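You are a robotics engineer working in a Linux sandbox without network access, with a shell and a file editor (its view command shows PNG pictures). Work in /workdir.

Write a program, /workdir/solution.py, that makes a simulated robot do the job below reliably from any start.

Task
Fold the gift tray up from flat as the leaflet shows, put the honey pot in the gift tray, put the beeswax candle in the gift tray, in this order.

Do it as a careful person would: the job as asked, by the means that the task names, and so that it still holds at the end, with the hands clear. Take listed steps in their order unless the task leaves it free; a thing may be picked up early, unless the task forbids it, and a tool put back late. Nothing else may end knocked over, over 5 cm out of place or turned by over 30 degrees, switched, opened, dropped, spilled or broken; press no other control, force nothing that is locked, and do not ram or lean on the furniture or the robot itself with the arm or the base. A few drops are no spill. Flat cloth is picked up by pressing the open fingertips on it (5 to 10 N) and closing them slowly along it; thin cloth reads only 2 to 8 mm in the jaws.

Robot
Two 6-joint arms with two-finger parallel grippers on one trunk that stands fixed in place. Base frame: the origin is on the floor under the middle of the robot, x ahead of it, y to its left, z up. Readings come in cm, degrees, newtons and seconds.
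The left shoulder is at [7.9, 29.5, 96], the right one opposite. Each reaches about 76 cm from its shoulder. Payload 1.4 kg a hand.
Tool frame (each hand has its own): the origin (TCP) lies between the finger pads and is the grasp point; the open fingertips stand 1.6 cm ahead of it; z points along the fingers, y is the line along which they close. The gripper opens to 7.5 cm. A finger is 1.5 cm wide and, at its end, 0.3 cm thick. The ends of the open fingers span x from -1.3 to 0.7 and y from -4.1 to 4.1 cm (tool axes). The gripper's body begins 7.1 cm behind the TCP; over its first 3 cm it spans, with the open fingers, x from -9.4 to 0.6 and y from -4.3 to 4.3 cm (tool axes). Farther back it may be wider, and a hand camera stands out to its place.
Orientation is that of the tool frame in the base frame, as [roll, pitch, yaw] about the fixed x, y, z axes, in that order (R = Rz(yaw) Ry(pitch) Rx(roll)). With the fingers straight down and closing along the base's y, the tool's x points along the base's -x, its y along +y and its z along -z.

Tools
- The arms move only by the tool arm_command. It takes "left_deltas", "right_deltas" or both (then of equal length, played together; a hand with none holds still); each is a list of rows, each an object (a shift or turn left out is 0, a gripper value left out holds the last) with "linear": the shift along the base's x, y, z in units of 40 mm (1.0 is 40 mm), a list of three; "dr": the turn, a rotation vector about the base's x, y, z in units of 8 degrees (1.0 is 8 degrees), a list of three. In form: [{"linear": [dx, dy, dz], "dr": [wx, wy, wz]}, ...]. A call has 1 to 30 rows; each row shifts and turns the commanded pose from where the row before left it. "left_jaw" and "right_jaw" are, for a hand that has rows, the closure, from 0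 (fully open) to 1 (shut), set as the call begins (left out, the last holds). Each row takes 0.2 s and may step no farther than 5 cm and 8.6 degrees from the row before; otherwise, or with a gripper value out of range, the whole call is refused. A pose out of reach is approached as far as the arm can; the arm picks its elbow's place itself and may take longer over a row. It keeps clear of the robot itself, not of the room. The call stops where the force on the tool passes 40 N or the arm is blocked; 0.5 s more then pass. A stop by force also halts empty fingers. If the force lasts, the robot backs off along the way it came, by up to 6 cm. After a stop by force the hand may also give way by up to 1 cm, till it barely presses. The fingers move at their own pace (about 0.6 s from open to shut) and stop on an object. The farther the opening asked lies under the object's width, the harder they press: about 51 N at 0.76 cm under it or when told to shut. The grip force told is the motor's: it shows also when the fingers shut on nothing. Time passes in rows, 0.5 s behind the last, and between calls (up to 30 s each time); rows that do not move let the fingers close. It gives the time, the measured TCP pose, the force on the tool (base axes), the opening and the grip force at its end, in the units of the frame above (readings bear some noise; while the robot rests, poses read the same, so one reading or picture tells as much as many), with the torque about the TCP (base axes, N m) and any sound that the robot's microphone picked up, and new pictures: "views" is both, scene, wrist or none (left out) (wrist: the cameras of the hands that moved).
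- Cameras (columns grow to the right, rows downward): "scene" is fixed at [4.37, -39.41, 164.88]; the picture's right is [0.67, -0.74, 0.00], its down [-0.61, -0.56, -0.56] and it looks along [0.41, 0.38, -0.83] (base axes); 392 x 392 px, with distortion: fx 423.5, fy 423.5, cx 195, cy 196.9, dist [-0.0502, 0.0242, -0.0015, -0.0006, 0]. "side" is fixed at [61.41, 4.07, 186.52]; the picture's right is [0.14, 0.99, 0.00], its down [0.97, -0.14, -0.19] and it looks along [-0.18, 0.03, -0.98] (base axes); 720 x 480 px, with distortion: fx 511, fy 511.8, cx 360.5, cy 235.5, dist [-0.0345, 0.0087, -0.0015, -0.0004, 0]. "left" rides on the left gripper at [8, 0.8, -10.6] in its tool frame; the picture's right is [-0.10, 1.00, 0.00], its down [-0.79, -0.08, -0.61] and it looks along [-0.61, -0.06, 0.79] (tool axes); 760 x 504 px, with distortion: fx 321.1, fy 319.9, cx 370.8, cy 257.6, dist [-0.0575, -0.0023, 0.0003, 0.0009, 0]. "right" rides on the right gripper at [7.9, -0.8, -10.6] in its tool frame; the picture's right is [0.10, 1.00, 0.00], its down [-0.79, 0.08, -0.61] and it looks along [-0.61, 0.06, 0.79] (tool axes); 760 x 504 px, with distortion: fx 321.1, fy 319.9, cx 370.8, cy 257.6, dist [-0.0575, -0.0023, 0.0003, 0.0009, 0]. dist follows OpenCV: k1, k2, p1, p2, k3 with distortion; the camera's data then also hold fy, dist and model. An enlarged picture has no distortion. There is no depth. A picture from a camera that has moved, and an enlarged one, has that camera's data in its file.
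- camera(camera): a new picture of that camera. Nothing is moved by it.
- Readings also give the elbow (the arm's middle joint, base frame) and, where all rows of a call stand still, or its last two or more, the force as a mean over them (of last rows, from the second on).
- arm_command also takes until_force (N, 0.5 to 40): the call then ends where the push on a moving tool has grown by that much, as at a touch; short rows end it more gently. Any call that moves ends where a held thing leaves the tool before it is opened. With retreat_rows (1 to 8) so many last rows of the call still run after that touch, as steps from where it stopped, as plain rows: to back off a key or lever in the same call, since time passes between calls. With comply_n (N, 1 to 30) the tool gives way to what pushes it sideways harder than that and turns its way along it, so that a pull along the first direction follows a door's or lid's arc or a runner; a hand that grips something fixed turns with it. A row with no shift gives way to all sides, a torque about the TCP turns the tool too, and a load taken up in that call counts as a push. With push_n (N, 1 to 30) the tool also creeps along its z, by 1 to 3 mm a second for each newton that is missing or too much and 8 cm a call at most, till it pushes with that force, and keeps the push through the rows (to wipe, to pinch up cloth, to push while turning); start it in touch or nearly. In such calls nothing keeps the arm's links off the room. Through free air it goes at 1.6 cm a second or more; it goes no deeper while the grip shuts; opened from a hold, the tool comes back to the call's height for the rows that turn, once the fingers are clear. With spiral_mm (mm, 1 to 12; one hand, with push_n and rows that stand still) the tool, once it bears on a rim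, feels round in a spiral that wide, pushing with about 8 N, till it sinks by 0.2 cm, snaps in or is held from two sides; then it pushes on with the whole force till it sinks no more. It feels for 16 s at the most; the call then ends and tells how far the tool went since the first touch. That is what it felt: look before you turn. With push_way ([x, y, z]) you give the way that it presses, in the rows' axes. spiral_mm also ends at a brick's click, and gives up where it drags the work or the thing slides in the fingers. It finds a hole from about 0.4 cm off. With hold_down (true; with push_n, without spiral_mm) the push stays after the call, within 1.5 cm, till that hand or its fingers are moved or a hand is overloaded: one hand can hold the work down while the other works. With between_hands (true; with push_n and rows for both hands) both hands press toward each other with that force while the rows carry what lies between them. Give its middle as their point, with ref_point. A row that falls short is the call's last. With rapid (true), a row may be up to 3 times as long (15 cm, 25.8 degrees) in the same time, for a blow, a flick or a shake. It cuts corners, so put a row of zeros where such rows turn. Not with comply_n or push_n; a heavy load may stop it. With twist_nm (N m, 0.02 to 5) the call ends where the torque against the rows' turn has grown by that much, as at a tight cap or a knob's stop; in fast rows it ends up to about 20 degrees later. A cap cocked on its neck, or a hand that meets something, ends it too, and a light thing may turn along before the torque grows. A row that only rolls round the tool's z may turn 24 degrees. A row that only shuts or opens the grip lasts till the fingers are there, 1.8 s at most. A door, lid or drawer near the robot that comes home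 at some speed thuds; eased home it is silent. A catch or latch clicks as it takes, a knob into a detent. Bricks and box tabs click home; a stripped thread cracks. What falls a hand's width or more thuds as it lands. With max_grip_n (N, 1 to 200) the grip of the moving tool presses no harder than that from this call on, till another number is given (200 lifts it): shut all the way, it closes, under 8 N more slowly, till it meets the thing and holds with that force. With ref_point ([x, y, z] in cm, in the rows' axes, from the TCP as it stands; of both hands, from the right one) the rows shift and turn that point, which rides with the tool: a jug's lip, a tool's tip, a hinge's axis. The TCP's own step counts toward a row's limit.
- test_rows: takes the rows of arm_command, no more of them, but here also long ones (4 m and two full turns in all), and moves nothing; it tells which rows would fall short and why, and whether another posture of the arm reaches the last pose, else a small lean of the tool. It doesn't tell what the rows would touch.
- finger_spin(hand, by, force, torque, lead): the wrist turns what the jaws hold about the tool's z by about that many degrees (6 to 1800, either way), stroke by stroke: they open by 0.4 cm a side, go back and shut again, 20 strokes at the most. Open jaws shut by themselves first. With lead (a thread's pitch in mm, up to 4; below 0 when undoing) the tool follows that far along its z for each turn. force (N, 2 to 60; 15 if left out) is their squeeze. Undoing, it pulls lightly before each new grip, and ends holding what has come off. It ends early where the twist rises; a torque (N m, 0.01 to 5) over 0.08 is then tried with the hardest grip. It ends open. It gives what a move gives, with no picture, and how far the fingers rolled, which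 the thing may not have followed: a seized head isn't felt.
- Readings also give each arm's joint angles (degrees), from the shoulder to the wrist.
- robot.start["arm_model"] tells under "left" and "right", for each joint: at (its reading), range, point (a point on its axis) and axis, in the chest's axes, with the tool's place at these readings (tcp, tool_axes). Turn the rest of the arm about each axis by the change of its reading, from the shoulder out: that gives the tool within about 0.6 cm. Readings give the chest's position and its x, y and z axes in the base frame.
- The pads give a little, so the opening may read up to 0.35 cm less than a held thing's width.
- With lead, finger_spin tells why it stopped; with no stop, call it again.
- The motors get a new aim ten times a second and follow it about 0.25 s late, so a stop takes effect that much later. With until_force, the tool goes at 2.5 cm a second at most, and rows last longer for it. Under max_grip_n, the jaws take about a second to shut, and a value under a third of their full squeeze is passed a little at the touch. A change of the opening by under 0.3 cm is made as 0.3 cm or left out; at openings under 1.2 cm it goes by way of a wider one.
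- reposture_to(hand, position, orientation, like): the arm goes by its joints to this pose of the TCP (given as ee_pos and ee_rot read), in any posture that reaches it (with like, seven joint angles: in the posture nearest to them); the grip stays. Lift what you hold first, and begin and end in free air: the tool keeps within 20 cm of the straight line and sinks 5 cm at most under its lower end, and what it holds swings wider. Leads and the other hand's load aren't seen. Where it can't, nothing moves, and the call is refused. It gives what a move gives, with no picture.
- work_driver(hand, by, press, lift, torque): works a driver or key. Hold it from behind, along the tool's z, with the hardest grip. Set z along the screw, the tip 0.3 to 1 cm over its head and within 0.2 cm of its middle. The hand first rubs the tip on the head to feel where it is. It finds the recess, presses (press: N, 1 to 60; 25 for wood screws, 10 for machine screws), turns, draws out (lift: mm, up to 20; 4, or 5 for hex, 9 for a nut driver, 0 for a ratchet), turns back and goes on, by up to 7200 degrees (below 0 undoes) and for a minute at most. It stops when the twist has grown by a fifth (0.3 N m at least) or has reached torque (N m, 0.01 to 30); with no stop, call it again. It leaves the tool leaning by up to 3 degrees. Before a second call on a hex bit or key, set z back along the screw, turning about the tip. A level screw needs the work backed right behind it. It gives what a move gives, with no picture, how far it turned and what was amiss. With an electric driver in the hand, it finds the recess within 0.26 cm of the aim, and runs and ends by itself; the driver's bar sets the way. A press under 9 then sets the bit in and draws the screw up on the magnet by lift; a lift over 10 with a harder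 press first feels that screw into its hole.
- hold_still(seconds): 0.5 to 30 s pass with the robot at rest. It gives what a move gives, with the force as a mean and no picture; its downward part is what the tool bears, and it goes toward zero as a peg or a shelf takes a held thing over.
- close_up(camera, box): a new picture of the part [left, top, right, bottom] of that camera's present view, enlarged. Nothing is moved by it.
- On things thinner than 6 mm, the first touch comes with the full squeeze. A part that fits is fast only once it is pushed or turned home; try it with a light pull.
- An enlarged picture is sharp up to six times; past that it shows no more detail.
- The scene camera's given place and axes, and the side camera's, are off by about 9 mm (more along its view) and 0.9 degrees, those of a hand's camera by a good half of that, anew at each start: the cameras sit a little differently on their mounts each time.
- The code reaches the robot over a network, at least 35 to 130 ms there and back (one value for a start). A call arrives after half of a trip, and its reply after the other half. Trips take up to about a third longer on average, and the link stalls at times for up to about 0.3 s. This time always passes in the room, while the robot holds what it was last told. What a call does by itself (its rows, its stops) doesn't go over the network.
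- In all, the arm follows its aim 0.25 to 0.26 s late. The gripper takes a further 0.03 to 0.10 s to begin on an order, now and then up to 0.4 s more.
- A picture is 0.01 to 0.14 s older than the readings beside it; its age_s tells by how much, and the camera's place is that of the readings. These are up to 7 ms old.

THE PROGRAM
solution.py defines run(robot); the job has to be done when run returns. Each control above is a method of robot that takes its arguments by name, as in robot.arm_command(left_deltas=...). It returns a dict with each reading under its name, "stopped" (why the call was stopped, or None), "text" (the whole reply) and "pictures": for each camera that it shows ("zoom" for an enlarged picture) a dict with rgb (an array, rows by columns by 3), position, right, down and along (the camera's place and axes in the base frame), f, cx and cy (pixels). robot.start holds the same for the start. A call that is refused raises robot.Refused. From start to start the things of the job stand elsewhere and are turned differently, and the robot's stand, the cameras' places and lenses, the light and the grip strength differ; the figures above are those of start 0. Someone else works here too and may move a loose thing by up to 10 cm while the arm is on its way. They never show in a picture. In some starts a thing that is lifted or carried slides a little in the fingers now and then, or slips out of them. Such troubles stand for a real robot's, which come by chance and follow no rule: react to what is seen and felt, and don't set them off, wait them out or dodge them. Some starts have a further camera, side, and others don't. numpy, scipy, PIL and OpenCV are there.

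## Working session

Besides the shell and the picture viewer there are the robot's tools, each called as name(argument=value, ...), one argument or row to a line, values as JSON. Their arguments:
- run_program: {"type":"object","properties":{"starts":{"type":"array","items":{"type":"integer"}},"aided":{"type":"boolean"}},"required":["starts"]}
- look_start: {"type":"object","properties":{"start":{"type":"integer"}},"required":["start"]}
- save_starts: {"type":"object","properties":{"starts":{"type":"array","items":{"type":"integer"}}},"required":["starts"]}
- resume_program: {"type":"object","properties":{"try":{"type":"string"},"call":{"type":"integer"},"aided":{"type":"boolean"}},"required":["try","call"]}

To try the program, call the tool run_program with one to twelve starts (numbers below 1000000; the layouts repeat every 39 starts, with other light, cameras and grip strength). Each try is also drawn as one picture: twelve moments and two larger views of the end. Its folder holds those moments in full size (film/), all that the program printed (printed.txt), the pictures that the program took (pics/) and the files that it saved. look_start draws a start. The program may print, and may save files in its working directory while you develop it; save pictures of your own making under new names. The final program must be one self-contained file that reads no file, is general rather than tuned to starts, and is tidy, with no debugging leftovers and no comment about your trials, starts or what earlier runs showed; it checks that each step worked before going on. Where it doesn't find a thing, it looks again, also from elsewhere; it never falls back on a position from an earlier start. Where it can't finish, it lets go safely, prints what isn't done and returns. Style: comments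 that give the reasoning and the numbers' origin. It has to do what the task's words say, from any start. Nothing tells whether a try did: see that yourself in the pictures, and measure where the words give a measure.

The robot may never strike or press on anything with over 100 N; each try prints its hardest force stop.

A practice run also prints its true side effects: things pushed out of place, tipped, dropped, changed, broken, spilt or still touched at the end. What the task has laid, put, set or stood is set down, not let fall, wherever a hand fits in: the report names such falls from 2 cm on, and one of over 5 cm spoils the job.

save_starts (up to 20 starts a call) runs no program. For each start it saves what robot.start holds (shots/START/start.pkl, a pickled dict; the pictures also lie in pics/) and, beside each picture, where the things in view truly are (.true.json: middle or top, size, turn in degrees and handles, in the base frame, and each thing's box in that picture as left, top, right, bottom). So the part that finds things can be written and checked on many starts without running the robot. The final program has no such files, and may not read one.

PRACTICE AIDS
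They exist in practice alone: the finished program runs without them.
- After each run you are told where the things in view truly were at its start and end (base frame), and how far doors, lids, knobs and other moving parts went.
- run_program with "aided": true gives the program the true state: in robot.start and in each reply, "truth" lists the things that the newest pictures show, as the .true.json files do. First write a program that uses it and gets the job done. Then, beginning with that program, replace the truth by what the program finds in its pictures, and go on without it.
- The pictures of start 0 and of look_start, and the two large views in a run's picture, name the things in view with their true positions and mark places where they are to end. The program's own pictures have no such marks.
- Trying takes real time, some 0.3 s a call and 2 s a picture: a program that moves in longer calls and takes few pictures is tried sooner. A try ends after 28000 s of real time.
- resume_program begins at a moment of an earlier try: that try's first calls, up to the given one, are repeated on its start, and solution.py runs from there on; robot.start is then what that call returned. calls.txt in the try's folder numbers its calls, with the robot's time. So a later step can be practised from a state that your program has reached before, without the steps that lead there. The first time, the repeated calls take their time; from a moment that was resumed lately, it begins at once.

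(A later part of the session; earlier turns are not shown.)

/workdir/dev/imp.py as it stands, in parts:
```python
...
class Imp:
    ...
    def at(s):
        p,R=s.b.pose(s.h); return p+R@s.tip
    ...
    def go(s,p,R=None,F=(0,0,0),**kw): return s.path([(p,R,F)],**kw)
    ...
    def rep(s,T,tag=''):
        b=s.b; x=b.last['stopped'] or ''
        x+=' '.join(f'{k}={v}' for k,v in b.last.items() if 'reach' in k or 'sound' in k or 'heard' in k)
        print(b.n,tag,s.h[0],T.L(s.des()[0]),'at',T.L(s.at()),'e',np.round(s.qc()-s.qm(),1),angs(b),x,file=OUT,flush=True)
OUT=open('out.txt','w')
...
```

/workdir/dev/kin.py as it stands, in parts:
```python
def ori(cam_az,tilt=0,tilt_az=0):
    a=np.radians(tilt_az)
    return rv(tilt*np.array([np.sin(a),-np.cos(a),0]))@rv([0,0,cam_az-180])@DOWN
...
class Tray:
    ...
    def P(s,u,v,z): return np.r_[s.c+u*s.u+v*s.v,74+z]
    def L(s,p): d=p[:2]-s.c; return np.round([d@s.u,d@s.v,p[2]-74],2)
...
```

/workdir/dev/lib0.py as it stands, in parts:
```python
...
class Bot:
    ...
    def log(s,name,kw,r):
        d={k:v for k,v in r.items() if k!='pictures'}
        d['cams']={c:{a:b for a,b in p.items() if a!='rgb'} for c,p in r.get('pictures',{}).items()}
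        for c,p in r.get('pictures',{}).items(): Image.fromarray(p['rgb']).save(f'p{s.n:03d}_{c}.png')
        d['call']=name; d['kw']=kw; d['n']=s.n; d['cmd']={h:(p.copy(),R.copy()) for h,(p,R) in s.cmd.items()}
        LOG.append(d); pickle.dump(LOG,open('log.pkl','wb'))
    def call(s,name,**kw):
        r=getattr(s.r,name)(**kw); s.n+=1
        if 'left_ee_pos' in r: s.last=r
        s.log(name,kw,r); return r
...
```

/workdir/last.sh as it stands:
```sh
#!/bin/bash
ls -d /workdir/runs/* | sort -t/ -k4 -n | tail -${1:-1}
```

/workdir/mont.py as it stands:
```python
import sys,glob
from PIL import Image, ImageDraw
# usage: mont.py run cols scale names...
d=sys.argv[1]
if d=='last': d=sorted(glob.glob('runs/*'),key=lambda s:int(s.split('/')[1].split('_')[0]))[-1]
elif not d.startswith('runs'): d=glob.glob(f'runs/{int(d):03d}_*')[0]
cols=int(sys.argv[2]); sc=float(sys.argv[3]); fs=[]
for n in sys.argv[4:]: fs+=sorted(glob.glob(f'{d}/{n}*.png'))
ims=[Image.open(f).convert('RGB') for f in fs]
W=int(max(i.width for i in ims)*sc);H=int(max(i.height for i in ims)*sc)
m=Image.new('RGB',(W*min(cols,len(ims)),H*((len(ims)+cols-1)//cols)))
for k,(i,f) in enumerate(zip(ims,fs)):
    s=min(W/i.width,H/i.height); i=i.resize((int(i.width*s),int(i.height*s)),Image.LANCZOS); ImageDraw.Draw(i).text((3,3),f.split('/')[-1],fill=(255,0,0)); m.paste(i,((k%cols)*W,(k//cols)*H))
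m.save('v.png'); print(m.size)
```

run_program(
  starts=[37,20,15,11],
  aided=true,
)

```text
start 37: the program ran to its end; ended at 25 s after 19 calls; force stops 0; side effects: gift tray is still touched; picture: runs/007_start37/film.png
truly, at the start (base frame, cm): gift tray middle [46.7, 0.9, 74.1], turned -97.0 degrees; honey pot middle [49.7, 31.0, 77.2], turned -93.0 degrees; gift tray inside top [47.1, 0.8, 74.3], turned -97.0 degrees; beeswax candle middle [53.0, -33.7, 76.7], turned -105.0 degrees; gift tray left front ear middle [39.9, 12.7, 74.1], turned to -0.0 degrees (shut 90.0, open 0.0); gift tray front wall middle [38.5, 1.9, 74.1], turned to -0.0 degrees (shut 90.0, open 0.0); gift tray left outer wall middle [48.1, 12.3, 74.1], turned to 0.0 degrees (shut 90.0, open 0.0); gift tray left wall top middle [48.5, 15.2, 74.1], turned to -0.0 degrees (shut 90.0, open 0.0); gift tray left inner wall middle [48.8, 18.1, 74.1], turned to -0.0 degrees (shut 90.0, open 0.0); gift tray right front ear middle [37.3, -9.0, 74.1], turned to -0.0 degrees (shut 90.0, open 0.0); gift tray left back ear middle [56.1, 10.8, 74.1], turned to 0.0 degrees (shut 90.0, open 0.0); gift tray right outer wall middle [45.3, -10.6, 74.1], turned to 0.0 degrees (shut 90.0, open 0.0); gift tray back wall middle [55.0, -0.1, 74.1], turned to -0.0 degrees (shut 90.0, open 0.0); gift tray right wall top middle [45.0, -13.5, 74.1], turned to -0.0 degrees (shut 90.0, open 0.0); gift tray right inner wall middle [44.6, -16.4, 74.1], turned to -0.0 degrees (shut 90.0, open 0.0); gift tray right back ear middle [53.5, -11.0, 74.1], turned to -0.0 degrees (shut 90.0, open 0.0)
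truly, at the end (base frame, cm): gift tray middle [47.7, 1.2, 74.1], turned -102.0 degrees; honey pot middle [49.7, 31.0, 77.2], turned -93.0 degrees; gift tray inside top [48.1, 1.1, 74.3], turned -102.0 degrees; beeswax candle middle [53.0, -33.7, 76.7], turned -105.0 degrees; gift tray right outer wall middle [45.2, -10.1, 74.1], turned to 0.0 degrees (shut 90.0, open 0.0); gift tray front wall middle [39.6, 2.9, 74.2], turned to -0.0 degrees (shut 90.0, open 0.0); gift tray right back ear middle [53.3, -11.3, 74.2], turned to 0.0 degrees (shut 90.0, open 0.0); gift tray right wall top middle [44.6, -13.0, 74.2], turned to -0.0 degrees (shut 90.0, open 0.0); gift tray left front ear middle [42.1, 13.6, 74.2], turned to 0.0 degrees (shut 90.0, open 0.0); gift tray back wall middle [55.8, -0.6, 74.2], turned to 0.1 degrees (shut 90.0, open 0.0); gift tray right inner wall middle [44.0, -15.9, 74.2], turned to -0.0 degrees (shut 90.0, open 0.0); gift tray right front ear middle [37.4, -7.8, 74.2], turned to 0.1 degrees (shut 90.0, open 0.0); gift tray left outer wall middle [50.2, 12.4, 74.2], turned to 0.2 degrees (shut 90.0, open 0.0); gift tray left wall top middle [50.8, 15.3, 74.2], turned to 0.0 degrees (shut 90.0, open 0.0); gift tray left inner wall middle [51.5, 18.2, 74.2], turned to -0.0 degrees (shut 90.0, open 0.0); gift tray left back ear middle [58.0, 10.1, 74.2], turned to 0.0 degrees (shut 90.0, open 0.0)
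truly, parts that move: gift tray left front ear turns from 90 (shut) to 0 (open) degrees: -0 at the start, -0 to -0 on the way, 0 at the end; gift tray front wall turns from 90 (shut) to 0 (open) degrees: -0 at the start, -0 to 0.3 on the way, -0 at the end; gift tray left outer wall turns from 90 (shut) to 0 (open) degrees: 0 at the start, 0 to 0.2 on the way, 0.2 at the end; gift tray left wall top turns from 90 (shut) to 0 (open) degrees: -0 at the start, -0 to -0 on the way, 0 at the end; gift tray left inner wall turns from 90 (shut) to 0 (open) degrees: -0 at the start, -0 to -0 on the way, -0 at the end; gift tray right front ear turns from 90 (shut) to 0 (open) degrees: -0 at the start, -0 to 0.1 on the way, 0.1 at the end; gift tray left back ear turns from 90 (shut) to 0 (open) degrees: 0 at the start, 0 to 0 on the way, 0 at the end; gift tray right outer wall turns from 90 (shut) to 0 (open) degrees: 0 at the start, 0 to 0 on the way, 0 at the end

start 20: the program ran to its end; ended at 27 s after 19 calls; force stops 0; side effects: gift tray is still touched; picture: runs/007_start20/film.png
truly, at the start (base frame, cm): gift tray middle [46.4, 8.5, 74.1], turned -94.0 degrees; honey pot middle [45.1, 33.7, 77.2], turned -98.0 degrees; gift tray inside top [46.8, 8.5, 74.3], turned -94.0 degrees; beeswax candle middle [48.0, -22.7, 76.7], turned -96.0 degrees; gift tray left front ear middle [39.0, 20.0, 74.1], turned to -0.0 degrees (shut 90.0, open 0.0); gift tray left inner wall middle [47.6, 25.9, 74.1], turned to -0.0 degrees (shut 90.0, open 0.0); gift tray right inner wall middle [45.2, -8.9, 74.1], turned to -0.0 degrees (shut 90.0, open 0.0); gift tray left wall top middle [47.4, 22.9, 74.1], turned to -0.0 degrees (shut 90.0,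 open 0.0)
truly, at the end (base frame, cm): gift tray middle [46.5, 8.7, 74.1], turned -94.0 degrees; honey pot middle [45.1, 33.7, 77.2], turned -98.0 degrees; gift tray inside top [46.9, 8.7, 74.3], turned -94.0 degrees; beeswax candle middle [48.0, -22.7, 76.7], turned -96.0 degrees; gift tray right outer wall middle [45.8, -2.8, 74.1], turned to 0.0 degrees (shut 90.0, open 0.0); gift tray right wall top middle [45.6, -5.8, 74.2], turned to -0.0 degrees (shut 90.0, open 0.0); gift tray right back ear middle [54.0, -2.8, 74.1], turned to 0.0 degrees (shut 90.0, open 0.0); gift tray front wall middle [38.2, 9.2, 74.2], turned to 0.0 degrees (shut 90.0, open 0.0); gift tray left front ear middle [39.1, 20.1, 74.2], turned to -0.0 degrees (shut 90.0, open 0.0); gift tray left outer wall middle [47.2, 20.2, 74.2], turned to -0.0 degrees (shut 90.0, open 0.0); gift tray right inner wall middle [45.4, -8.7, 74.2], turned to -0.0 degrees (shut 90.0, open 0.0); gift tray back wall middle [54.8, 8.1, 74.1], turned to 0.0 degrees (shut 90.0, open 0.0); gift tray right front ear middle [37.7, -1.7, 74.1], turned to 0.0 degrees (shut 90.0, open 0.0); gift tray left wall top middle [47.4, 23.1, 74.2], turned to -0.0 degrees (shut 90.0, open 0.0); gift tray left inner wall middle [47.6, 26.1, 74.2], turned to -0.0 degrees (shut 90.0, open 0.0); gift tray left back ear middle [55.4, 19.1, 74.2], turned to -0.0 degrees (shut 90.0, open 0.0)
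truly, parts that move: gift tray left front ear turns from 90 (shut) to 0 (open) degrees: -0 at the start, -0 to -0 on the way, -0 at the end; gift tray left inner wall turns from 90 (shut) to 0 (open) degrees: -0 at the start, -0 to -0 on the way, -0 at the end; gift tray right inner wall turns from 90 (shut) to 0 (open) degrees: -0 at the start, -0 to -0 on the way, -0 at the end; gift tray left wall top turns from 90 (shut) to 0 (open) degrees: -0 at the start, -0 to -0 on the way, -0 at the end; gift tray right outer wall turns from 90 (shut) to 0 (open) degrees: 0 at the start, 0 to 0 on the way, 0 at the end; gift tray right back ear turns from 90 (shut) to 0 (open) degrees: -0 at the start, -0 to -0 on the way, 0 at the end; gift tray right wall top turns from 90 (shut) to 0 (open) degrees: -0 at the start, -0 to -0 on the way, -0 at the end; gift tray back wall turns from 90 (shut) to 0 (open) degrees: -0 at the start, -0 to -0 on the way, 0 at the end

start 15: the program ran to its end; ended at 26 s after 19 calls; force stops 0; side effects: gift tray is still touched; picture: runs/007_start15/film.png
truly, at the start (base frame, cm): gift tray middle [45.4, 12.5, 74.1], turned -98.0 degrees; honey pot middle [55.4, 45.2, 77.2], turned -54.0 degrees; gift tray inside top [45.8, 12.4, 74.3], turned -98.0 degrees; beeswax candle middle [53.7, -17.8, 76.7], turned -108.0 degrees; gift tray left front ear middle [38.9, 24.6, 74.1], turned to -0.0 degrees (shut 90.0, open 0.0); gift tray front wall middle [37.2, 13.7, 74.1], turned to -0.0 degrees (shut 90.0, open 0.0); gift tray left outer wall middle [47.1, 23.9, 74.1], turned to 0.0 degrees (shut 90.0, open 0.0); gift tray left wall top middle [47.5, 26.8, 74.1], turned to -0.0 degrees (shut 90.0, open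 0.0); gift tray left inner wall middle [48.0, 29.7, 74.1], turned to -0.0 degrees (shut 90.0, open 0.0); gift tray right front ear middle [35.7, 2.9, 74.1], turned to -0.0 degrees (shut 90.0, open 0.0); gift tray left back ear middle [55.1, 22.2, 74.1], turned to 0.0 degrees (shut 90.0, open 0.0); gift tray back wall middle [53.6, 11.3, 74.1], turned to -0.0 degrees (shut 90.0, open 0.0); gift tray right outer wall middle [43.7, 1.1, 74.1], turned to 0.0 degrees (shut 90.0, open 0.0); gift tray right wall top middle [43.3, -1.8, 74.1], turned to -0.0 degrees (shut 90.0, open 0.0); gift tray right inner wall middle [42.9, -4.7, 74.1], turned to -0.0 degrees (shut 90.0, open 0.0); gift tray right back ear middle [51.9, 0.5, 74.1], turned to -0.0 degrees (shut 90.0, open 0.0)
truly, at the end (base frame, cm): gift tray middle [45.6, 12.7, 74.1], turned -99.0 degrees; honey pot middle [55.4, 45.2, 77.2], turned -54.0 degrees; gift tray inside top [46.0, 12.6, 74.3], turned -99.0 degrees; beeswax candle middle [53.7, -17.8, 76.7], turned -108.0 degrees; gift tray right outer wall middle [43.8, 1.3, 74.2], turned to 0.1 degrees (shut 90.0, open 0.0); gift tray right back ear middle [52.0, 0.6, 74.2], turned to 0.1 degrees (shut 90.0, open 0.0); gift tray right wall top middle [43.4, -1.6, 74.2], turned to -0.0 degrees (shut 90.0, open 0.0); gift tray front wall middle [37.4, 14.0, 74.2], turned to -0.0 degrees (shut 90.0, open 0.0); gift tray left front ear middle [39.3, 24.8, 74.2], turned to 0.0 degrees (shut 90.0, open 0.0); gift tray back wall middle [53.8, 11.4, 74.2], turned to 0.1 degrees (shut 90.0, open 0.0); gift tray right inner wall middle [42.9, -4.5, 74.2], turned to -0.0 degrees (shut 90.0, open 0.0); gift tray right front ear middle [35.8, 3.2, 74.2], turned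 to 0.0 degrees (shut 90.0, open 0.0); gift tray left outer wall middle [47.4, 24.1, 74.2], turned to -0.0 degrees (shut 90.0, open 0.0); gift tray left wall top middle [47.9, 27.0, 74.2], turned to -0.0 degrees (shut 90.0, open 0.0); gift tray left inner wall middle [48.4, 29.9, 74.2], turned to -0.0 degrees (shut 90.0, open 0.0); gift tray left back ear middle [55.4, 22.2, 74.2], turned to 0.0 degrees (shut 90.0, open 0.0)
truly, parts that move: gift tray left front ear turns from 90 (shut) to 0 (open) degrees: -0 at the start, -0 to -0 on the way, 0 at the end; gift tray front wall turns from 90 (shut) to 0 (open) degrees: -0 at the start, -0 to -0 on the way, -0 at the end; gift tray left outer wall turns from 90 (shut) to 0 (open) degrees: 0 at the start, 0 to 0 on the way, -0 at the end; gift tray left wall top turns from 90 (shut) to 0 (open) degrees: -0 at the start, -0 to -0 on the way, -0 at the end; gift tray left inner wall turns from 90 (shut) to 0 (open) degrees: -0 at the start, -0 to -0 on the way, -0 at the end; gift tray right front ear turns from 90 (shut) to 0 (open) degrees: -0 at the start, -0 to -0 on the way, 0 at the end; gift tray left back ear turns from 90 (shut) to 0 (open) degrees: 0 at the start, 0 to 0 on the way, 0 at the end; gift tray back wall turns from 90 (shut) to 0 (open) degrees: -0 at the start, -0 to 0.1 on the way, 0.1 at the end

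start 11: the program ran to its end; ended at 25 s after 19 calls; force stops 0; side effects: gift tray is still touched; picture: runs/007_start11/film.png
truly, at the start (base frame, cm): gift tray middle [50.6, 7.3, 74.1], turned -80.0 degrees; honey pot middle [49.4, 35.4, 77.2], turned -73.0 degrees; gift tray inside top [51.0, 7.3, 74.3], turned -80.0 degrees; beeswax candle middle [53.1, -29.1, 76.7], turned -77.0 degrees; gift tray left inner wall middle [47.6, 24.4, 74.1], turned to -0.0 degrees (shut 90.0, open 0.0); gift tray left front ear middle [40.7, 16.6, 74.1], turned to -0.0 degrees (shut 90.0, open 0.0); gift tray left wall top middle [48.1, 21.5, 74.1], turned to -0.0 degrees (shut 90.0, open 0.0); gift tray left outer wall middle [48.6, 18.6, 74.1], turned to 0.0 degrees (shut 90.0, open 0.0)
truly, at the end (base frame, cm): gift tray middle [50.6, 7.3, 74.1], turned -80.0 degrees; honey pot middle [49.4, 35.4, 77.2], turned -73.0 degrees; gift tray inside top [51.0, 7.3, 74.3], turned -80.0 degrees; beeswax candle middle [53.1, -29.1, 76.7], turned -77.0 degrees; gift tray right outer wall middle [52.7, -4.0, 74.1], turned to 0.0 degrees (shut 90.0, open 0.0); gift tray front wall middle [42.4, 5.8, 74.2], turned to 0.0 degrees (shut 90.0, open 0.0); gift tray left front ear middle [40.7, 16.6, 74.2], turned to -0.0 degrees (shut 90.0, open 0.0); gift tray right wall top middle [53.2, -7.0, 74.2], turned to -0.0 degrees (shut 90.0, open 0.0); gift tray right back ear middle [60.6, -2.1, 74.1], turned to 0.0 degrees (shut 90.0, open 0.0); gift tray back wall middle [58.8, 8.7, 74.1], turned to 0.0 degrees (shut 90.0, open 0.0); gift tray right front ear middle [44.5, -5.0, 74.1], turned to 0.0 degrees (shut 90.0, open 0.0); gift tray right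 inner wall middle [53.7, -9.9, 74.2], turned to -0.0 degrees (shut 90.0, open 0.0); gift tray left outer wall middle [48.6, 18.6, 74.2], turned to -0.0 degrees (shut 90.0, open 0.0); gift tray left wall top middle [48.1, 21.5, 74.2], turned to -0.0 degrees (shut 90.0, open 0.0); gift tray left inner wall middle [47.6, 24.4, 74.2], turned to -0.0 degrees (shut 90.0, open 0.0); gift tray left back ear middle [56.8, 19.5, 74.2], turned to -0.0 degrees (shut 90.0, open 0.0)
truly, parts that move: gift tray left inner wall turns from 90 (shut) to 0 (open) degrees: -0 at the start, -0 to -0 on the way, -0 at the end; gift tray left front ear turns from 90 (shut) to 0 (open) degrees: -0 at the start, -0 to -0 on the way, -0 at the end; gift tray left wall top turns from 90 (shut) to 0 (open) degrees: -0 at the start, -0 to -0 on the way, -0 at the end; gift tray left outer wall turns from 90 (shut) to 0 (open) degrees: 0 at the start, 0 to 0 on the way, -0 at the end; gift tray right outer wall turns from 90 (shut) to 0 (open) degrees: 0 at the start, 0 to 0 on the way, 0 at the end; gift tray right back ear turns from 90 (shut) to 0 (open) degrees: -0 at the start, -0 to -0 on the way, 0 at the end; gift tray right wall top turns from 90 (shut) to 0 (open) degrees: -0 at the start, -0 to -0 on the way, -0 at the end; gift tray back wall turns from 90 (shut) to 0 (open) degrees: -0 at the start, -0 to -0 on the way, 0 at the end
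```

```bash
cd /workdir; for d in $(./last.sh 4); do echo $d; cut -d'|' -f1 $d/out.txt; done
```

```text
/workdir/runs/007_start11
(35, 3)
4  r [-6.   2.   0.3] at [-6.22  1.54 -0.19] e [ 0.1  7.4  3.1  5.5  3.3 -1.5] c[50.6, 7.3, 74.1] -80.0 t0 F0 B0 
5  l [  5.  -11.8   3. ] at [  5.21 -12.23   2.7 ] e [ 0.4  1.3 -1.1 -1.7  1.7 -1.3] c[50.6, 7.3, 74.1] -80.0 t0 F0 B0 
6  l [  5.  -11.8   1. ] at [  5.45 -12.17   0.81] e [ 0.3  1.3  0.8 -1.9  1.1 -0.6] c[50.6, 7.3, 74.1] -80.0 t0 F0 B0 
7  l [  5.  -11.8  -0.3] at [  5.39 -12.07   0.29] e [ 0.   2.4  0.9 -2.8  0.4 -0.5] c[50.6, 7.3, 74.1] -80.0 t0 F0 B0 
8  l [  5.   -11.     0.29] at [  4.96 -10.74   0.93] e [-0.7 -0.7 -1.3 -1.1 -0.2 -0.7] c[50.6, 7.3, 74.1] -80.0 t0 F0 B0 
9  l [  5.   -11.     0.29] at [  4.61 -10.02   1.15] e [-0.6 -0.9 -1.4 -1.3  1.  -0.7] c[50.6, 7.3, 74.1] -80.0 t0 F0 B0 
10  l [  5.   -11.     0.29] at [ 4.44 -9.89  1.26] e [-0.4 -0.8 -1.  -0.4  0.3 -0.4] c[50.6, 7.3, 74.1] -80.0 t0 F0 B0 
12 2 l [ 5.   -9.89  0.44] at [ 4.76 -8.94  1.04] e [-0.5  1.4 -1.3 -0.1 -0.2 -0.6] c[50.6, 7.3, 74.1] -80.0 t0 F0 B0 
13 4 l [ 5.   -9.88  0.59] at [ 4.53 -8.65  1.26] e [-0.4 -1.4 -0.9  0.2 -0.3 -0.6] c[50.6, 7.3, 74.1] -80.0 t0 F0 B0 
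14 7 l [ 5.   -9.86  0.81] at [ 4.46 -8.58  1.33] e [-0.4 -1.7 -0.7  0.5 -0.4 -0.6] c[50.6, 7.3, 74.1] -80.0 t0 F0 B0 
15 10 l [ 5.   -9.83  1.03] at [ 4.43 -8.56  1.56] e [-0.4 -1.6 -0.8  0.8 -0.5 -0.6] c[50.6, 7.3, 74.1] -80.0 t0 F0 B0 
16 15 l [ 5.   -9.75  1.39] at [ 4.61 -8.78  1.75] e [-0.4 -1.5 -0.9  1.3 -0.9 -0.3] c[50.6, 7.3, 74.1] -80.0 t0 F0 B0 
17 20 l [ 5.   -9.63  1.74] at [ 4.7  -8.92  1.97] e [-0.4 -1.4 -1.1  1.2 -0.7 -0.4] c[50.6, 7.3, 74.1] -80.0 t0 F0 B0 
18 30 l [ 5.   -9.32  2.41] at [ 4.93 -9.36  2.23] e [-0.4 -1.7 -0.9  1.1 -0.9 -0.5] c[50.6, 7.3, 74.1] -80.0 t0 F0 B0 
/workdir/runs/007_start15
(55, 7)
4  r [-6.   2.   0.3] at [-6.17  1.53  0.7 ] e [ 0.   7.8  3.8  5.1  3.3 -1.6] c[45.5, 12.7, 74.1] -98.0 t0 F-0 B0 
5  l [  5.  -11.8   3. ] at [  5.91 -13.14   1.98] e [ 0.3  1.2  0.6 -4.5 -1.1 -2. ] c[45.5, 12.7, 74.1] -98.0 t0 F-0 B0 
6  l [  5.  -11.8   1. ] at [  5.24 -12.13   0.56] e [ 0.2  0.8 -0.8 -2.  -0.9 -0.9] c[45.5, 12.7, 74.1] -98.0 t0 F-0 B0 
7  l [  5.  -11.8  -0.3] at [  5.24 -11.95   0.09] e [-0.5  1.9 -1.4 -1.  -2.5 -0.1] c[45.5, 12.7, 74.1] -98.0 t0 F-0 B0 
8  l [  5.   -11.     0.09] at [  4.94 -10.82   0.45] e [-0.6 -1.2 -1.6 -0.6 -1.3 -0.9] c[45.5, 12.7, 74.1] -98.0 t0 F-0 B0 
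9  l [  5.   -11.     0.09] at [  5.01 -10.7    0.51] e [-0.3 -1.2 -2.  -2.5 -0.9 -1. ] c[45.6, 12.7, 74.1] -99.0 t0 F-0 B0 
10  l [  5.   -11.     0.09] at [  5.05 -10.53   0.61] e [-0.4 -1.5 -2.6 -5.3 -0.8 -1.1] c[45.6, 12.7, 74.1] -99.0 t0 F-0 B0 
12 2 l [  5.   -10.53   0.26] at [ 3.4  -7.5   2.83] e [-0.4 -1.1 -0.7  0.  -0.9 -0.8] c[45.6, 12.7, 74.1] -99.0 t0 F-0 B0 
13 4 l [  5.   -10.52   0.43] at [ 3.48 -7.71  3.07] e [-0.5 -0.8  0.7  0.6 -0.9 -0.8] c[45.6, 12.7, 74.1] -99.0 t0 F-0 B0 
14 7 l [  5.   -10.49   0.68] at [ 3.64 -7.84  3.27] e [-0.2 -0.5  0.4  0.6 -0.6 -0.7] c[45.6, 12.7, 74.1] -99.0 t0 F-0 B0 
15 10 l [  5.   -10.46   0.94] at [ 3.71 -8.05  3.19] e [-0.3 -1.   0.3  1.3 -0.7 -0.6] c[45.6, 12.7, 74.1] -99.0 t0 F-0 B0 
16 15 l [  5.   -10.36   1.35] at [ 4.76 -9.85  1.95] e [-0.2 -1.3  0.3  1.6 -0.8 -0.2] c[45.6, 12.7, 74.1] -99.0 t0 F-0 B0 
17 20 l [  5.   -10.24   1.76] at [ 4.36 -9.2   2.61] e [-0.3 -0.8 -0.6  0.8 -0.8 -0.2] c[45.6, 12.7, 74.1] -99.0 t0 F-0 B0 
18 30 l [ 5.   -9.88  2.53] at [ 4.58 -9.38  2.95] e [-0.4 -1.1 -0.6  1.7 -0.6 -0.3] c[45.6, 12.7, 74.1] -99.0 t0 F-0 B0 
/workdir/runs/007_start20
(35, 7)
4  r [-6.   2.   0.3] at [-6.01  1.52  0.43] e [ 0.   7.3  3.6  5.3  3.9 -1.5] c[46.5, 8.7, 74.1] -94.0 t0 F0 B0 
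5  l [  5.  -11.8   3. ] at [  5.45 -12.45   2.58] e [ 0.6  1.2 -1.3 -2.   1.4 -1.4] c[46.5, 8.7, 74.1] -94.0 t0 F0 B0 
6  l [  5.  -11.8   1. ] at [  5.46 -12.32   0.61] e [ 0.4  1.1  0.4 -1.2  1.  -0.7] c[46.5, 8.7, 74.1] -94.0 t0 F0 B0 
7  l [  5.  -11.8  -0.3] at [  5.52 -12.17   0.31] e [-0.2  2.9  0.5 -2.7 -0.6 -0.4] c[46.5, 8.7, 74.1] -94.0 t0 F0 B0 
8  l [  5.   -11.     0.31] at [ 4.54 -9.98  1.32] e [-0.5 -0.6 -0.6 -1.1 -0.9 -0.9] c[46.5, 8.7, 74.1] -94.0 t0 F0 B0 
9  l [  5.   -11.     0.31] at [ 4.32 -9.32  1.61] e [-0.4 -0.8 -1.  -1.7 -0.1 -0.6] c[46.5, 8.7, 74.1] -94.0 t0 F0 B0 
10  l [  5.   -11.     0.31] at [ 3.26 -7.54  2.58] e [-0.4 -1.1 -0.8 -1.6  0.9 -0.8] c[46.5, 8.7, 74.1] -94.0 t0 F0 B0 
12 2 l [ 5.   -7.54  0.38] at [ 3.44 -3.13  3.12] e [-0.3  1.1 -0.9  1.  -0.6 -0.7] c[46.5, 8.7, 74.1] -94.0 t0 F0 B0 
13 4 l [ 5.   -7.54  0.44] at [ 3.47 -3.15  3.17] e [-0.3 -1.6 -0.6  0.7 -0.8 -0.6] c[46.5, 8.7, 74.1] -94.0 t0 F0 B0 
14 7 l [ 5.   -7.53  0.54] at [ 3.42 -3.12  3.3 ] e [-0.4 -1.5 -0.6  1.  -0.9 -0.6] c[46.5, 8.7, 74.1] -94.0 t0 F0 B0 
15 10 l [ 5.   -7.51  0.64] at [ 3.52 -3.3   3.21] e [-0.4 -1.5 -0.5  0.8 -1.1 -0.5] c[46.5, 8.7, 74.1] -94.0 t0 F0 B0 
16 15 l [ 5.   -7.48  0.8 ] at [ 4.03 -5.05  2.2 ] e [ 0.  -1.2  0.3  1.8 -0.7  0.5] c[46.5, 8.7, 74.1] -94.0 t0 F0 B0 
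17 20 l [ 5.   -7.43  0.96] at [ 4.2  -5.41  2.01] e [-0.  -1.4  0.2  1.4 -0.7  0.4] c[46.5, 8.7, 74.1] -94.0 t0 F0 B0 
18 30 l [ 5.   -7.29  1.26] at [ 4.66 -6.31  1.86] e [-0.1 -1.3  0.3  1.  -0.9  0.5] c[46.5, 8.7, 74.1] -94.0 t0 F0 B0 
/workdir/runs/007_start37
(15, 7)
4  r [-6.   2.   0.3] at [-6.09  1.74  0.38] e [ 0.2  6.7  3.5  4.3  4.4 -1.5] c[46.8, 1.0, 74.1] -97.0 t0 F0 B0 
5  l [  5.  -11.8   3. ] at [  5.13 -12.04   2.71] e [ 0.3  1.   0.8 -0.9 -0.7 -1. ] c[46.8, 1.0, 74.1] -97.0 t0 F0 B0 
6  l [  5.  -11.8   1. ] at [  5.11 -12.05   0.75] e [ 0.3  1.1  0.8 -0.9 -0.5 -0.4] c[46.8, 1.0, 74.1] -97.0 t0 F0 B0 
7  l [  5.  -11.8  -0.3] at [  5.06 -11.99   0.12] e [ 0.3  2.1  1.  -2.  -0.4 -0.3] c[46.8, 1.0, 74.1] -97.0 t0 F0 B0 
8  l [  5.   -11.     0.12] at [  5.12 -11.07   0.24] e [-0.4  1.3 -1.5 -1.9  0.5 -0.8] c[46.8, 1.0, 74.1] -97.0 t0 F0 B0 
9  l [  5.   -11.     0.12] at [  5.15 -10.96   0.24] e [-0.6  0.9 -1.8 -4.4  1.5 -1.4] c[46.8, 1.0, 74.1] -97.0 t0 F-0 B0 
10  l [  5.   -11.     0.12] at [  5.53 -10.4    0.34] e [-0.6  0.6 -2.5 -7.3  2.1 -1.7] c[47.1, 1.1, 74.1] -99.0 t0 F0 B0 
12 2 l [  5.   -10.4    0.29] at [ 3.59 -5.89  1.76] e [-0.4  1.3 -1.3 -0.   0.5 -0.8] c[47.7, 1.2, 74.1] -102.0 t0 F-0 B0 
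13 4 l [  5.   -10.39   0.45] at [ 3.64 -5.66  1.96] e [-0.3 -1.5 -1.   0.   0.4 -0.5] c[47.7, 1.2, 74.1] -102.0 t0 F-0 B0 
14 7 l [  5.   -10.36   0.7 ] at [ 3.62 -5.63  2.01] e [-0.3 -1.6 -1.2  0.6  0.3 -0.5] c[47.7, 1.2, 74.1] -102.0 t0 F-0 B0 
15 10 l [  5.   -10.33   0.95] at [ 3.61 -5.64  2.05] e [-0.3 -1.8 -1.1  0.8  0.2 -0.5] c[47.7, 1.2, 74.1] -102.0 t0 F-0 B0 
16 15 l [  5.   -10.24   1.35] at [ 4.45 -8.04  1.7 ] e [ 0.  -1.7 -0.3  1.8 -0.8  0.5] c[47.7, 1.2, 74.1] -102.0 t0 F-0 B0 
17 20 l [  5.   -10.11   1.74] at [ 4.68 -8.49  1.87] e [-0.  -1.6 -0.8  1.3 -0.5  0.4] c[47.7, 1.2, 74.1] -102.0 t0 F-0 B0 
18 30 l [ 5.   -9.76  2.5 ] at [ 5.33 -9.82  2.17] e [ 0.1 -1.6 -1.4  1.2 -0.5  0.6] c[47.7, 1.2, 74.1] -102.0 t0 F-0 B0 
```

```bash
cd /workdir; python3 -c "
from PIL import Image
m=Image.new('RGB',(1500,500))
a=Image.open('runs/007_start37/p011_zoom.png');m.paste(a,(0,0))
a=Image.open('runs/007_start15/p011_zoom.png');m.paste(a,(750,0))
m.save('v.png')"
```

```text
(no output)
```

View /workdir/v.png

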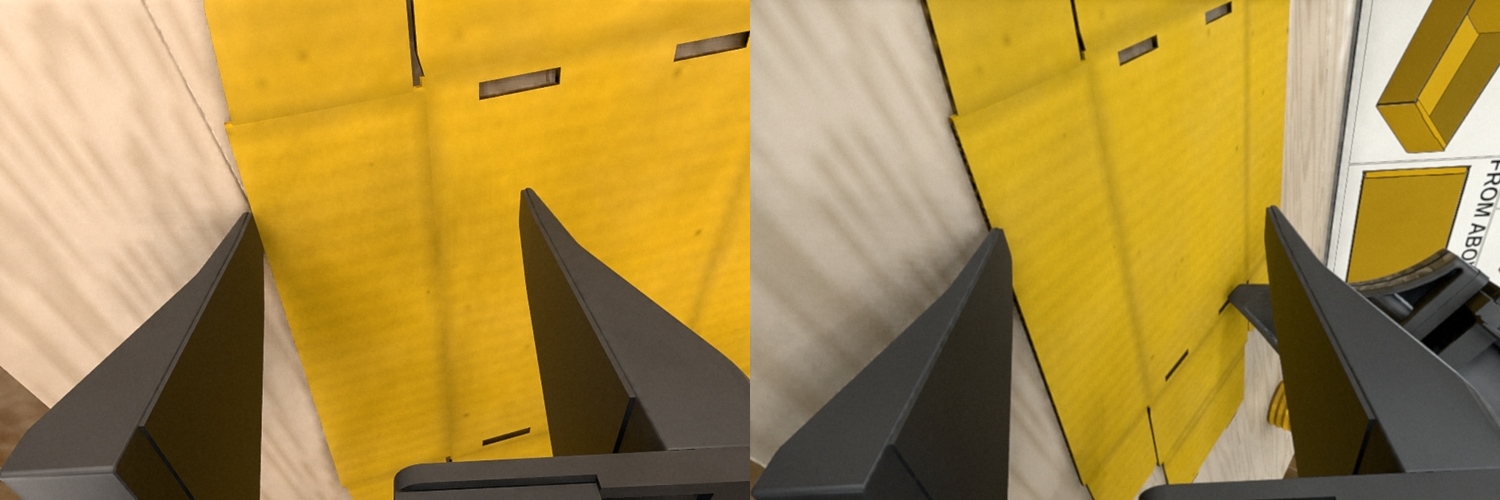

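```bash
cd /workdir; cat > dev/e5.py <<'E'
def run(robot):
    b=Bot(robot); T=Tray(b); A=Imp(b,'left'); B=Imp(b,'right')
    b.call('camera',camera='side')
    var={46.7:(20,0),46.4:(45,0)}[round(T.c[0],1)]
    tilt,jaw=var; print(var,file=OUT)
    Rr=ori(225,40,50)
    B.go(T.P(0,9.5,3),Rr,jaw=1,step=3)
    B.go(T.P(0,9.5,0.3),Rr,step=0.7)
    B.go(T.P(0,9.5,0.3),Rr,[0,0,-8],step=0.7); B.rep(T)
    Rl=ori(T.a,tilt,T.a-90); V=np.r_[T.v,0]; Z=np.array([0,0,1.])
    sy=-np.sign(Rl[:,1]@V); A.tip=np.array([0.3,sy*3.9*(1-jaw),1.6])
    A.go(T.P(0,-11.6,3),Rl,jaw=jaw,step=3,wait=2); A.rep(T)
    A.go(T.P(0,-11.6,1),Rl,step=0.7); A.rep(T)
    A.go(T.P(0,-11.6,-0.3),Rl,step=0.4); A.rep(T)
    z0=T.L(A.at())[2]
    for v,f in ((-11,1),(-10.8,2.5)):
        A.go(T.P(0,v,-0.32),Rl,f*V,step=0.3); A.rep(T)
    b.call('close_up',camera='left',box=[130,100,600,400])
    for z in (0.2,0.5,0.8,1.2,1.6,2.2,3):
        A.go(T.P(0,-10.8+z*z/33,z0+z),Rl,2.5*V,step=0.4); A.rep(T)
    b.call('camera',camera='left')
    A.go(T.P(0,-12,z0+3),Rl,step=0.4); A.rep(T)
    b.call('hold_still',seconds=2); A.rep(T)
E
sed -i 's/return (f"c{g\[.centre.\]} {g\[.yaw.\]} t{g\[.tilt.\]}"/return (f"c{g["centre"]} {g["yaw"]:.0f} t{g["tilt"]}"/' dev/kin.py
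cat dev/lib0.py dev/kin.py dev/imp.py dev/e5.py > solution.py; python3 -c "import solution"
```

```text
(no output)
```

run_program(
  starts=[37,20],
  aided=true,
)

```text
start 37: the program ran to its end; ended at 28 s after 20 calls; force stops 0; side effects: gift tray back is still touched; picture: runs/008_start37/film.png
truly, at the start (base frame, cm): gift tray middle [46.7, 0.9, 74.1], turned -97.0 degrees; honey pot middle [49.7, 31.0, 77.2], turned -93.0 degrees; gift tray inside top [47.1, 0.8, 74.3], turned -97.0 degrees; beeswax candle middle [53.0, -33.7, 76.7], turned -105.0 degrees; gift tray left front ear middle [39.9, 12.7, 74.1], turned to -0.0 degrees (shut 90.0, open 0.0); gift tray front wall middle [38.5, 1.9, 74.1], turned to -0.0 degrees (shut 90.0, open 0.0); gift tray left outer wall middle [48.1, 12.3, 74.1], turned to 0.0 degrees (shut 90.0, open 0.0); gift tray left wall top middle [48.5, 15.2, 74.1], turned to -0.0 degrees (shut 90.0, open 0.0); gift tray left inner wall middle [48.8, 18.1, 74.1], turned to -0.0 degrees (shut 90.0, open 0.0); gift tray right front ear middle [37.3, -9.0, 74.1], turned to -0.0 degrees (shut 90.0, open 0.0); gift tray left back ear middle [56.1, 10.8, 74.1], turned to 0.0 degrees (shut 90.0, open 0.0); gift tray right outer wall middle [45.3, -10.6, 74.1], turned to 0.0 degrees (shut 90.0, open 0.0); gift tray back wall middle [55.0, -0.1, 74.1], turned to -0.0 degrees (shut 90.0, open 0.0); gift tray right wall top middle [45.0, -13.5, 74.1], turned to -0.0 degrees (shut 90.0, open 0.0); gift tray right inner wall middle [44.6, -16.4, 74.1], turned to -0.0 degrees (shut 90.0, open 0.0); gift tray right back ear middle [53.5, -11.0, 74.1], turned to -0.0 degrees (shut 90.0, open 0.0)
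truly, at the end (base frame, cm): gift tray middle [47.0, 1.0, 74.2], turned -97.0 degrees; honey pot middle [49.7, 31.0, 77.2], turned -93.0 degrees; gift tray inside top [47.4, 1.0, 74.3], turned -97.0 degrees; beeswax candle middle [53.0, -33.7, 76.7], turned -105.0 degrees; gift tray back wall middle [55.2, 0.1, 74.1], turned to -0.0 degrees (shut 90.0, open 0.0); gift tray front wall middle [38.7, 2.0, 74.2], turned to -0.0 degrees (shut 90.0, open 0.0); gift tray right back ear middle [53.8, -10.8, 74.2], turned to 0.1 degrees (shut 90.0, open 0.0); gift tray left front ear middle [40.1, 12.8, 74.2], turned to 0.0 degrees (shut 90.0, open 0.0); gift tray right front ear middle [37.6, -8.9, 74.2], turned to 0.0 degrees (shut 90.0, open 0.0); gift tray left back ear middle [56.4, 11.0, 74.2], turned to 0.1 degrees (shut 90.0, open 0.0); gift tray right outer wall middle [45.7, -10.4, 74.2], turned to 0.0 degrees (shut 90.0, open 0.0); gift tray left outer wall middle [48.3, 12.4, 74.2], turned to 0.0 degrees (shut 90.0, open 0.0); gift tray right wall top middle [45.3, -13.4, 74.2], turned to -0.0 degrees (shut 90.0, open 0.0); gift tray left wall top middle [48.6, 15.4, 74.2], turned to -0.0 degrees (shut 90.0, open 0.0); gift tray right inner wall middle [45.0, -16.3, 74.2], turned to -0.0 degrees (shut 90.0, open 0.0); gift tray left inner wall middle [49.0, 18.3, 74.2], turned to -0.0 degrees (shut 90.0, open 0.0)
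truly, parts that move: gift tray left front ear turns from 90 (shut) to 0 (open) degrees: -0 at the start, -0 to -0 on the way, 0 at the end; gift tray front wall turns from 90 (shut) to 0 (open) degrees: -0 at the start, -0 to -0 on the way, -0 at the end; gift tray left outer wall turns from 90 (shut) to 0 (open) degrees: 0 at the start, 0 to 0 on the way, 0 at the end; gift tray left wall top turns from 90 (shut) to 0 (open) degrees: -0 at the start, -0 to -0 on the way, -0 at the end; gift tray left inner wall turns from 90 (shut) to 0 (open) degrees: -0 at the start, -0 to -0 on the way, -0 at the end; gift tray right front ear turns from 90 (shut) to 0 (open) degrees: -0 at the start, -0 to -0 on the way, 0 at the end; gift tray left back ear turns from 90 (shut) to 0 (open) degrees: 0 at the start, 0 to 0.1 on the way, 0.1 at the end; gift tray right outer wall turns from 90 (shut) to 0 (open) degrees: 0 at the start, 0 to 0 on the way, 0 at the end

start 20: the program ran to its end; ended at 30 s after 20 calls; force stops 0; side effects: gift tray back is still touched; picture: runs/008_start20/film.png
truly, at the start (base frame, cm): gift tray middle [46.4, 8.5, 74.1], turned -94.0 degrees; honey pot middle [45.1, 33.7, 77.2], turned -98.0 degrees; gift tray inside top [46.8, 8.5, 74.3], turned -94.0 degrees; beeswax candle middle [48.0, -22.7, 76.7], turned -96.0 degrees; gift tray left front ear middle [39.0, 20.0, 74.1], turned to -0.0 degrees (shut 90.0, open 0.0); gift tray left inner wall middle [47.6, 25.9, 74.1], turned to -0.0 degrees (shut 90.0, open 0.0); gift tray right inner wall middle [45.2, -8.9, 74.1], turned to -0.0 degrees (shut 90.0, open 0.0); gift tray left wall top middle [47.4, 22.9, 74.1], turned to -0.0 degrees (shut 90.0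, open 0.0)
truly, at the end (base frame, cm): gift tray middle [46.7, 8.7, 74.2], turned -94.0 degrees; honey pot middle [45.1, 33.7, 77.2], turned -98.0 degrees; gift tray inside top [47.1, 8.7, 74.3], turned -94.0 degrees; beeswax candle middle [48.0, -22.7, 76.7], turned -96.0 degrees; gift tray back wall middle [55.0, 8.2, 74.1], turned to -0.1 degrees (shut 90.0, open 0.0); gift tray front wall middle [38.4, 9.3, 74.2], turned to -0.0 degrees (shut 90.0, open 0.0); gift tray right back ear middle [54.2, -2.8, 74.2], turned to 0.2 degrees (shut 90.0, open 0.0); gift tray left front ear middle [39.3, 20.2, 74.2], turned to 0.0 degrees (shut 90.0, open 0.0); gift tray left back ear middle [55.6, 19.1, 74.2], turned to 0.2 degrees (shut 90.0, open 0.0); gift tray right front ear middle [37.8, -1.7, 74.2], turned to 0.0 degrees (shut 90.0, open 0.0); gift tray right outer wall middle [46.0, -2.8, 74.2], turned to 0.0 degrees (shut 90.0, open 0.0); gift tray right wall top middle [45.8, -5.7, 74.2], turned to -0.0 degrees (shut 90.0, open 0.0); gift tray left outer wall middle [47.5, 20.2, 74.2], turned to 0.0 degrees (shut 90.0, open 0.0); gift tray right inner wall middle [45.6, -8.7, 74.2], turned to -0.0 degrees (shut 90.0, open 0.0); gift tray left wall top middle [47.7, 23.2, 74.2], turned to -0.0 degrees (shut 90.0, open 0.0); gift tray left inner wall middle [47.9, 26.1, 74.2], turned to -0.0 degrees (shut 90.0, open 0.0)
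truly, parts that move: gift tray left front ear turns from 90 (shut) to 0 (open) degrees: -0 at the start, -0 to -0 on the way, 0 at the end; gift tray left inner wall turns from 90 (shut) to 0 (open) degrees: -0 at the start, -0 to -0 on the way, -0 at the end; gift tray right inner wall turns from 90 (shut) to 0 (open) degrees: -0 at the start, -0 to -0 on the way, -0 at the end; gift tray left wall top turns from 90 (shut) to 0 (open) degrees: -0 at the start, -0 to -0 on the way, -0 at the end; gift tray back wall turns from 90 (shut) to 0 (open) degrees: -0 at the start, -0.1 to -0 on the way, -0.1 at the end; gift tray right back ear turns from 90 (shut) to 0 (open) degrees: -0 at the start, -0 to 0.2 on the way, 0.2 at the end; gift tray left back ear turns from 90 (shut) to 0 (open) degrees: 0 at the start, 0 to 0.2 on the way, 0.2 at the end; gift tray right outer wall turns from 90 (shut) to 0 (open) degrees: 0 at the start, 0 to 0 on the way, 0 at the end
```

```bash
cd /workdir; for d in $(./last.sh 2); do echo $d; cut -d'|' -f1 $d/out.txt; done
```

```text
/workdir/runs/008_start20
(45, 0)
4  r [0.  9.5 0.3] at [0.29 9.46 1.08] e [ 0.1  5.9  2.4  5.1  0.5 -0.7] c[46.6, 8.7, 74.2] -94 t0 F-0 B-0 
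5  l [ -0.  -11.6   3. ] at [  0.13 -11.65   2.89] e [ 0.5  1.3 -1.  -1.2  1.1 -0.9] c[46.6, 8.7, 74.2] -94 t0 F-0 B-0 
6  l [ -0.  -11.6   1. ] at [  0.48 -12.     0.64] e [ 0.3  1.   0.7 -1.6  0.8 -0.7] c[46.6, 8.7, 74.2] -94 t0 F-0 B-0 
7  l [ -0.  -11.6  -0.3] at [  0.47 -11.78   0.47] e [-0.5  2.6  0.5 -2.2 -1.5 -0. ] c[46.6, 8.7, 74.2] -94 t0 F-0 B-0 
8  l [ -0.   -11.    -0.32] at [  0.29 -11.48   0.45] e [-1.8  2.5 -1.6 -3.7 -2.6  0. ] c[46.6, 8.7, 74.2] -94 t0 F-0 B-0 
9  l [ -0.   -10.8   -0.32] at [  0.05 -11.05   0.5 ] e [-1.8  2.4 -1.8 -4.3 -1.6 -0.1] c[46.6, 8.7, 74.2] -94 t0 F-0 B-0 
11  l [ -0.   -10.8    0.67] at [ -0.23 -10.35   0.95] e [-0.7 -1.7 -1.4  0.1 -0.3 -0.1] c[46.7, 8.7, 74.2] -94 t0 F-0 B-0 
12  l [ -0.   -10.79   0.97] at [-0.65 -9.88  1.6 ] e [-0.6 -1.5 -1.1  0.9 -0.3 -0.1] c[46.7, 8.7, 74.2] -94 t0 F-0 B-0 
13  l [ -0.   -10.78   1.27] at [-0.86 -9.66  2.07] e [-0.6 -1.5 -0.7  0.9 -0.3 -0.1] c[46.7, 8.7, 74.2] -94 t0 F-0 B-0 
14  l [ -0.   -10.76   1.67] at [-0.83 -9.64  2.47] e [-0.5 -1.5 -0.7  1.  -0.3 -0.1] c[46.7, 8.7, 74.2] -94 t0 F-0 B-0 
15  l [ -0.   -10.72   2.07] at [-0.8  -9.65  2.84] e [-0.6 -1.5 -0.8  1.  -0.4 -0.2] c[46.7, 8.7, 74.2] -94 t0 F-0 B-0 
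16  l [ -0.   -10.65   2.67] at [-0.73 -9.59  3.5 ] e [-0.5 -1.3 -1.   1.2 -0.4 -0.1] c[46.7, 8.7, 74.2] -94 t0 F-0 B-0 
17  l [ -0.   -10.53   3.47] at [-0.72 -9.51  4.18] e [-0.5 -1.6 -1.   1.2 -0.5 -0.3] c[46.7, 8.7, 74.2] -94 t0 F-0 B-0 
19  l [ -0.   -12.     3.47] at [  0.13 -12.12   3.38] e [ 0.3 -1.2  0.6  1.1  1.   0.8] c[46.7, 8.7, 74.2] -94 t0 F-0 B-0 
20  l [ -0.   -12.     3.47] at [  0.21 -12.19   3.37] e [ 0.4 -1.1  0.6  0.7  1.1  0.6] c[46.7, 8.7, 74.2] -94 t0 F-0 B-0 
/workdir/runs/008_start37
(20, 0)
4  r [0.  9.5 0.3] at [0.28 9.54 0.93] e [ 0.1  5.3  2.6  4.9  0.7 -0.7] c[47.0, 1.0, 74.2] -97 t0 F-0 B-0 
5  l [ -0.  -11.6   3. ] at [  0.07 -11.66   2.82] e [ 0.3  1.1  1.1 -1.   0.9 -0.8] c[47.0, 1.0, 74.2] -97 t0 F-0 B-0 
6  l [ -0.  -11.6   1. ] at [  0.18 -11.76   0.83] e [ 0.3  1.2  0.9 -1.1  0.9 -0.7] c[47.0, 1.0, 74.2] -97 t0 F-0 B-0 
7  l [ -0.  -11.6  -0.3] at [  0.09 -11.68   0.26] e [ 0.2  2.1  1.1 -2.   0.7 -0.7] c[47.0, 1.0, 74.2] -97 t0 F-0 B-0 
8  l [ -0.   -11.    -0.32] at [  0.27 -11.49   0.28] e [-0.6  1.9 -0.7 -2.8 -0.3 -1.2] c[47.0, 1.0, 74.2] -97 t0 F-0 B-0 
9  l [ -0.   -10.8   -0.32] at [  0.29 -11.47   0.29] e [-1.   2.  -1.5 -4.2  0.8 -1.3] c[47.0, 1.0, 74.2] -97 t0 F-0 B-0 
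11  l [ -0.   -10.8    0.46] at [  0.28 -11.46   0.29] e [-1.  -1.8 -1.7 -2.9  0.8 -1.3] c[47.0, 1.0, 74.2] -97 t0 F-0 B-0 
12  l [ -0.   -10.79   0.76] at [  0.28 -11.46   0.29] e [-1.  -2.2 -1.9 -2.4  0.8 -1.3] c[47.0, 1.0, 74.2] -97 t0 F-0 B-0 
13  l [ -0.   -10.78   1.06] at [  0.28 -11.46   0.29] e [-1.  -2.5 -2.  -1.9  0.8 -1.3] c[47.0, 1.0, 74.2] -97 t0 F-0 B-0 
14  l [ -0.   -10.76   1.46] at [  0.28 -11.46   0.29] e [-1.1 -3.  -2.2 -1.2  0.8 -1.3] c[47.0, 1.0, 74.2] -97 t0 F-0 B-0 
15  l [ -0.   -10.72   1.86] at [  0.28 -11.46   0.29] e [-1.1 -3.5 -2.4 -0.6  0.9 -1.4] c[47.0, 1.0, 74.2] -97 t0 F-0 B-0 
16  l [ -0.   -10.65   2.46] at [  0.28 -11.46   0.29] e [-1.1 -4.1 -2.8  0.5  0.8 -1.4] c[47.0, 1.0, 74.2] -97 t0 F-0 B-0 
17  l [ -0.   -10.53   3.26] at [  0.28 -11.46   0.29] e [-1.3 -4.9 -3.6  2.   0.8 -1.5] c[47.0, 1.0, 74.2] -97 t0 F-0 B-0 
19  l [ -0.   -12.     3.26] at [ -0.06 -11.8    0.24] e [-0.5 -5.7 -0.1  4.6 -1.1  0.8] c[47.0, 1.0, 74.2] -97 t0 F-0 B-0 
20  l [ -0.   -12.     3.26] at [ -0.05 -11.8    0.23] e [-0.5 -5.7 -0.1  4.6 -1.2  0.7] c[47.0, 1.0, 74.2] -97 t0 F-0 B-0 
```

```bash
cd /workdir; cat > txt.py <<'E'
import pickle,sys,glob
d=glob.glob(f'runs/{sys.argv[1]}*')[0]
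L=pickle.load(open(d+'/log.pkl','rb'))
for n in sys.argv[2:]:
    d=L[int(n)]; t=d['text'].split('\n'); print(n,[l for l in t if not l.startswith(('right_','left_','chest','clock')) and 'allow a turn' not in l], d.get('left_force'),d.get('right_force'))
E
python3 txt.py 008_start37 8 9 11 17 19; python3 mont.py runs/008_start37 2 0.9 p001_side p018_left film/10 p010
```

```text
8 [] [-7.1, 5.1, 5.7] [-2.1, -0.7, 13.9]
9 ['left hand out of reach, approached as far as the arm can: row 1 (row 1: the arm would meet the other arm; short by 1.0 cm and 2.0 degrees)'] [-6.0, 4.6, 5.4] [-2.8, -2.2, 15.3]
11 ['left hand out of reach, approached as far as the arm can: row 1 (row 1: the arm would meet the other arm; short by 2.5 cm and 3.0 degrees)'] [-6.4, 3.5, 5.4] [-2.1, -2.3, 13.1]
17 [] [-6.0, 4.8, 4.6] [-2.4, -1.0, 13.7]
19 [] [3.0, -2.8, 8.4] [-2.3, -2.6, 13.1]
(1368, 908)
```

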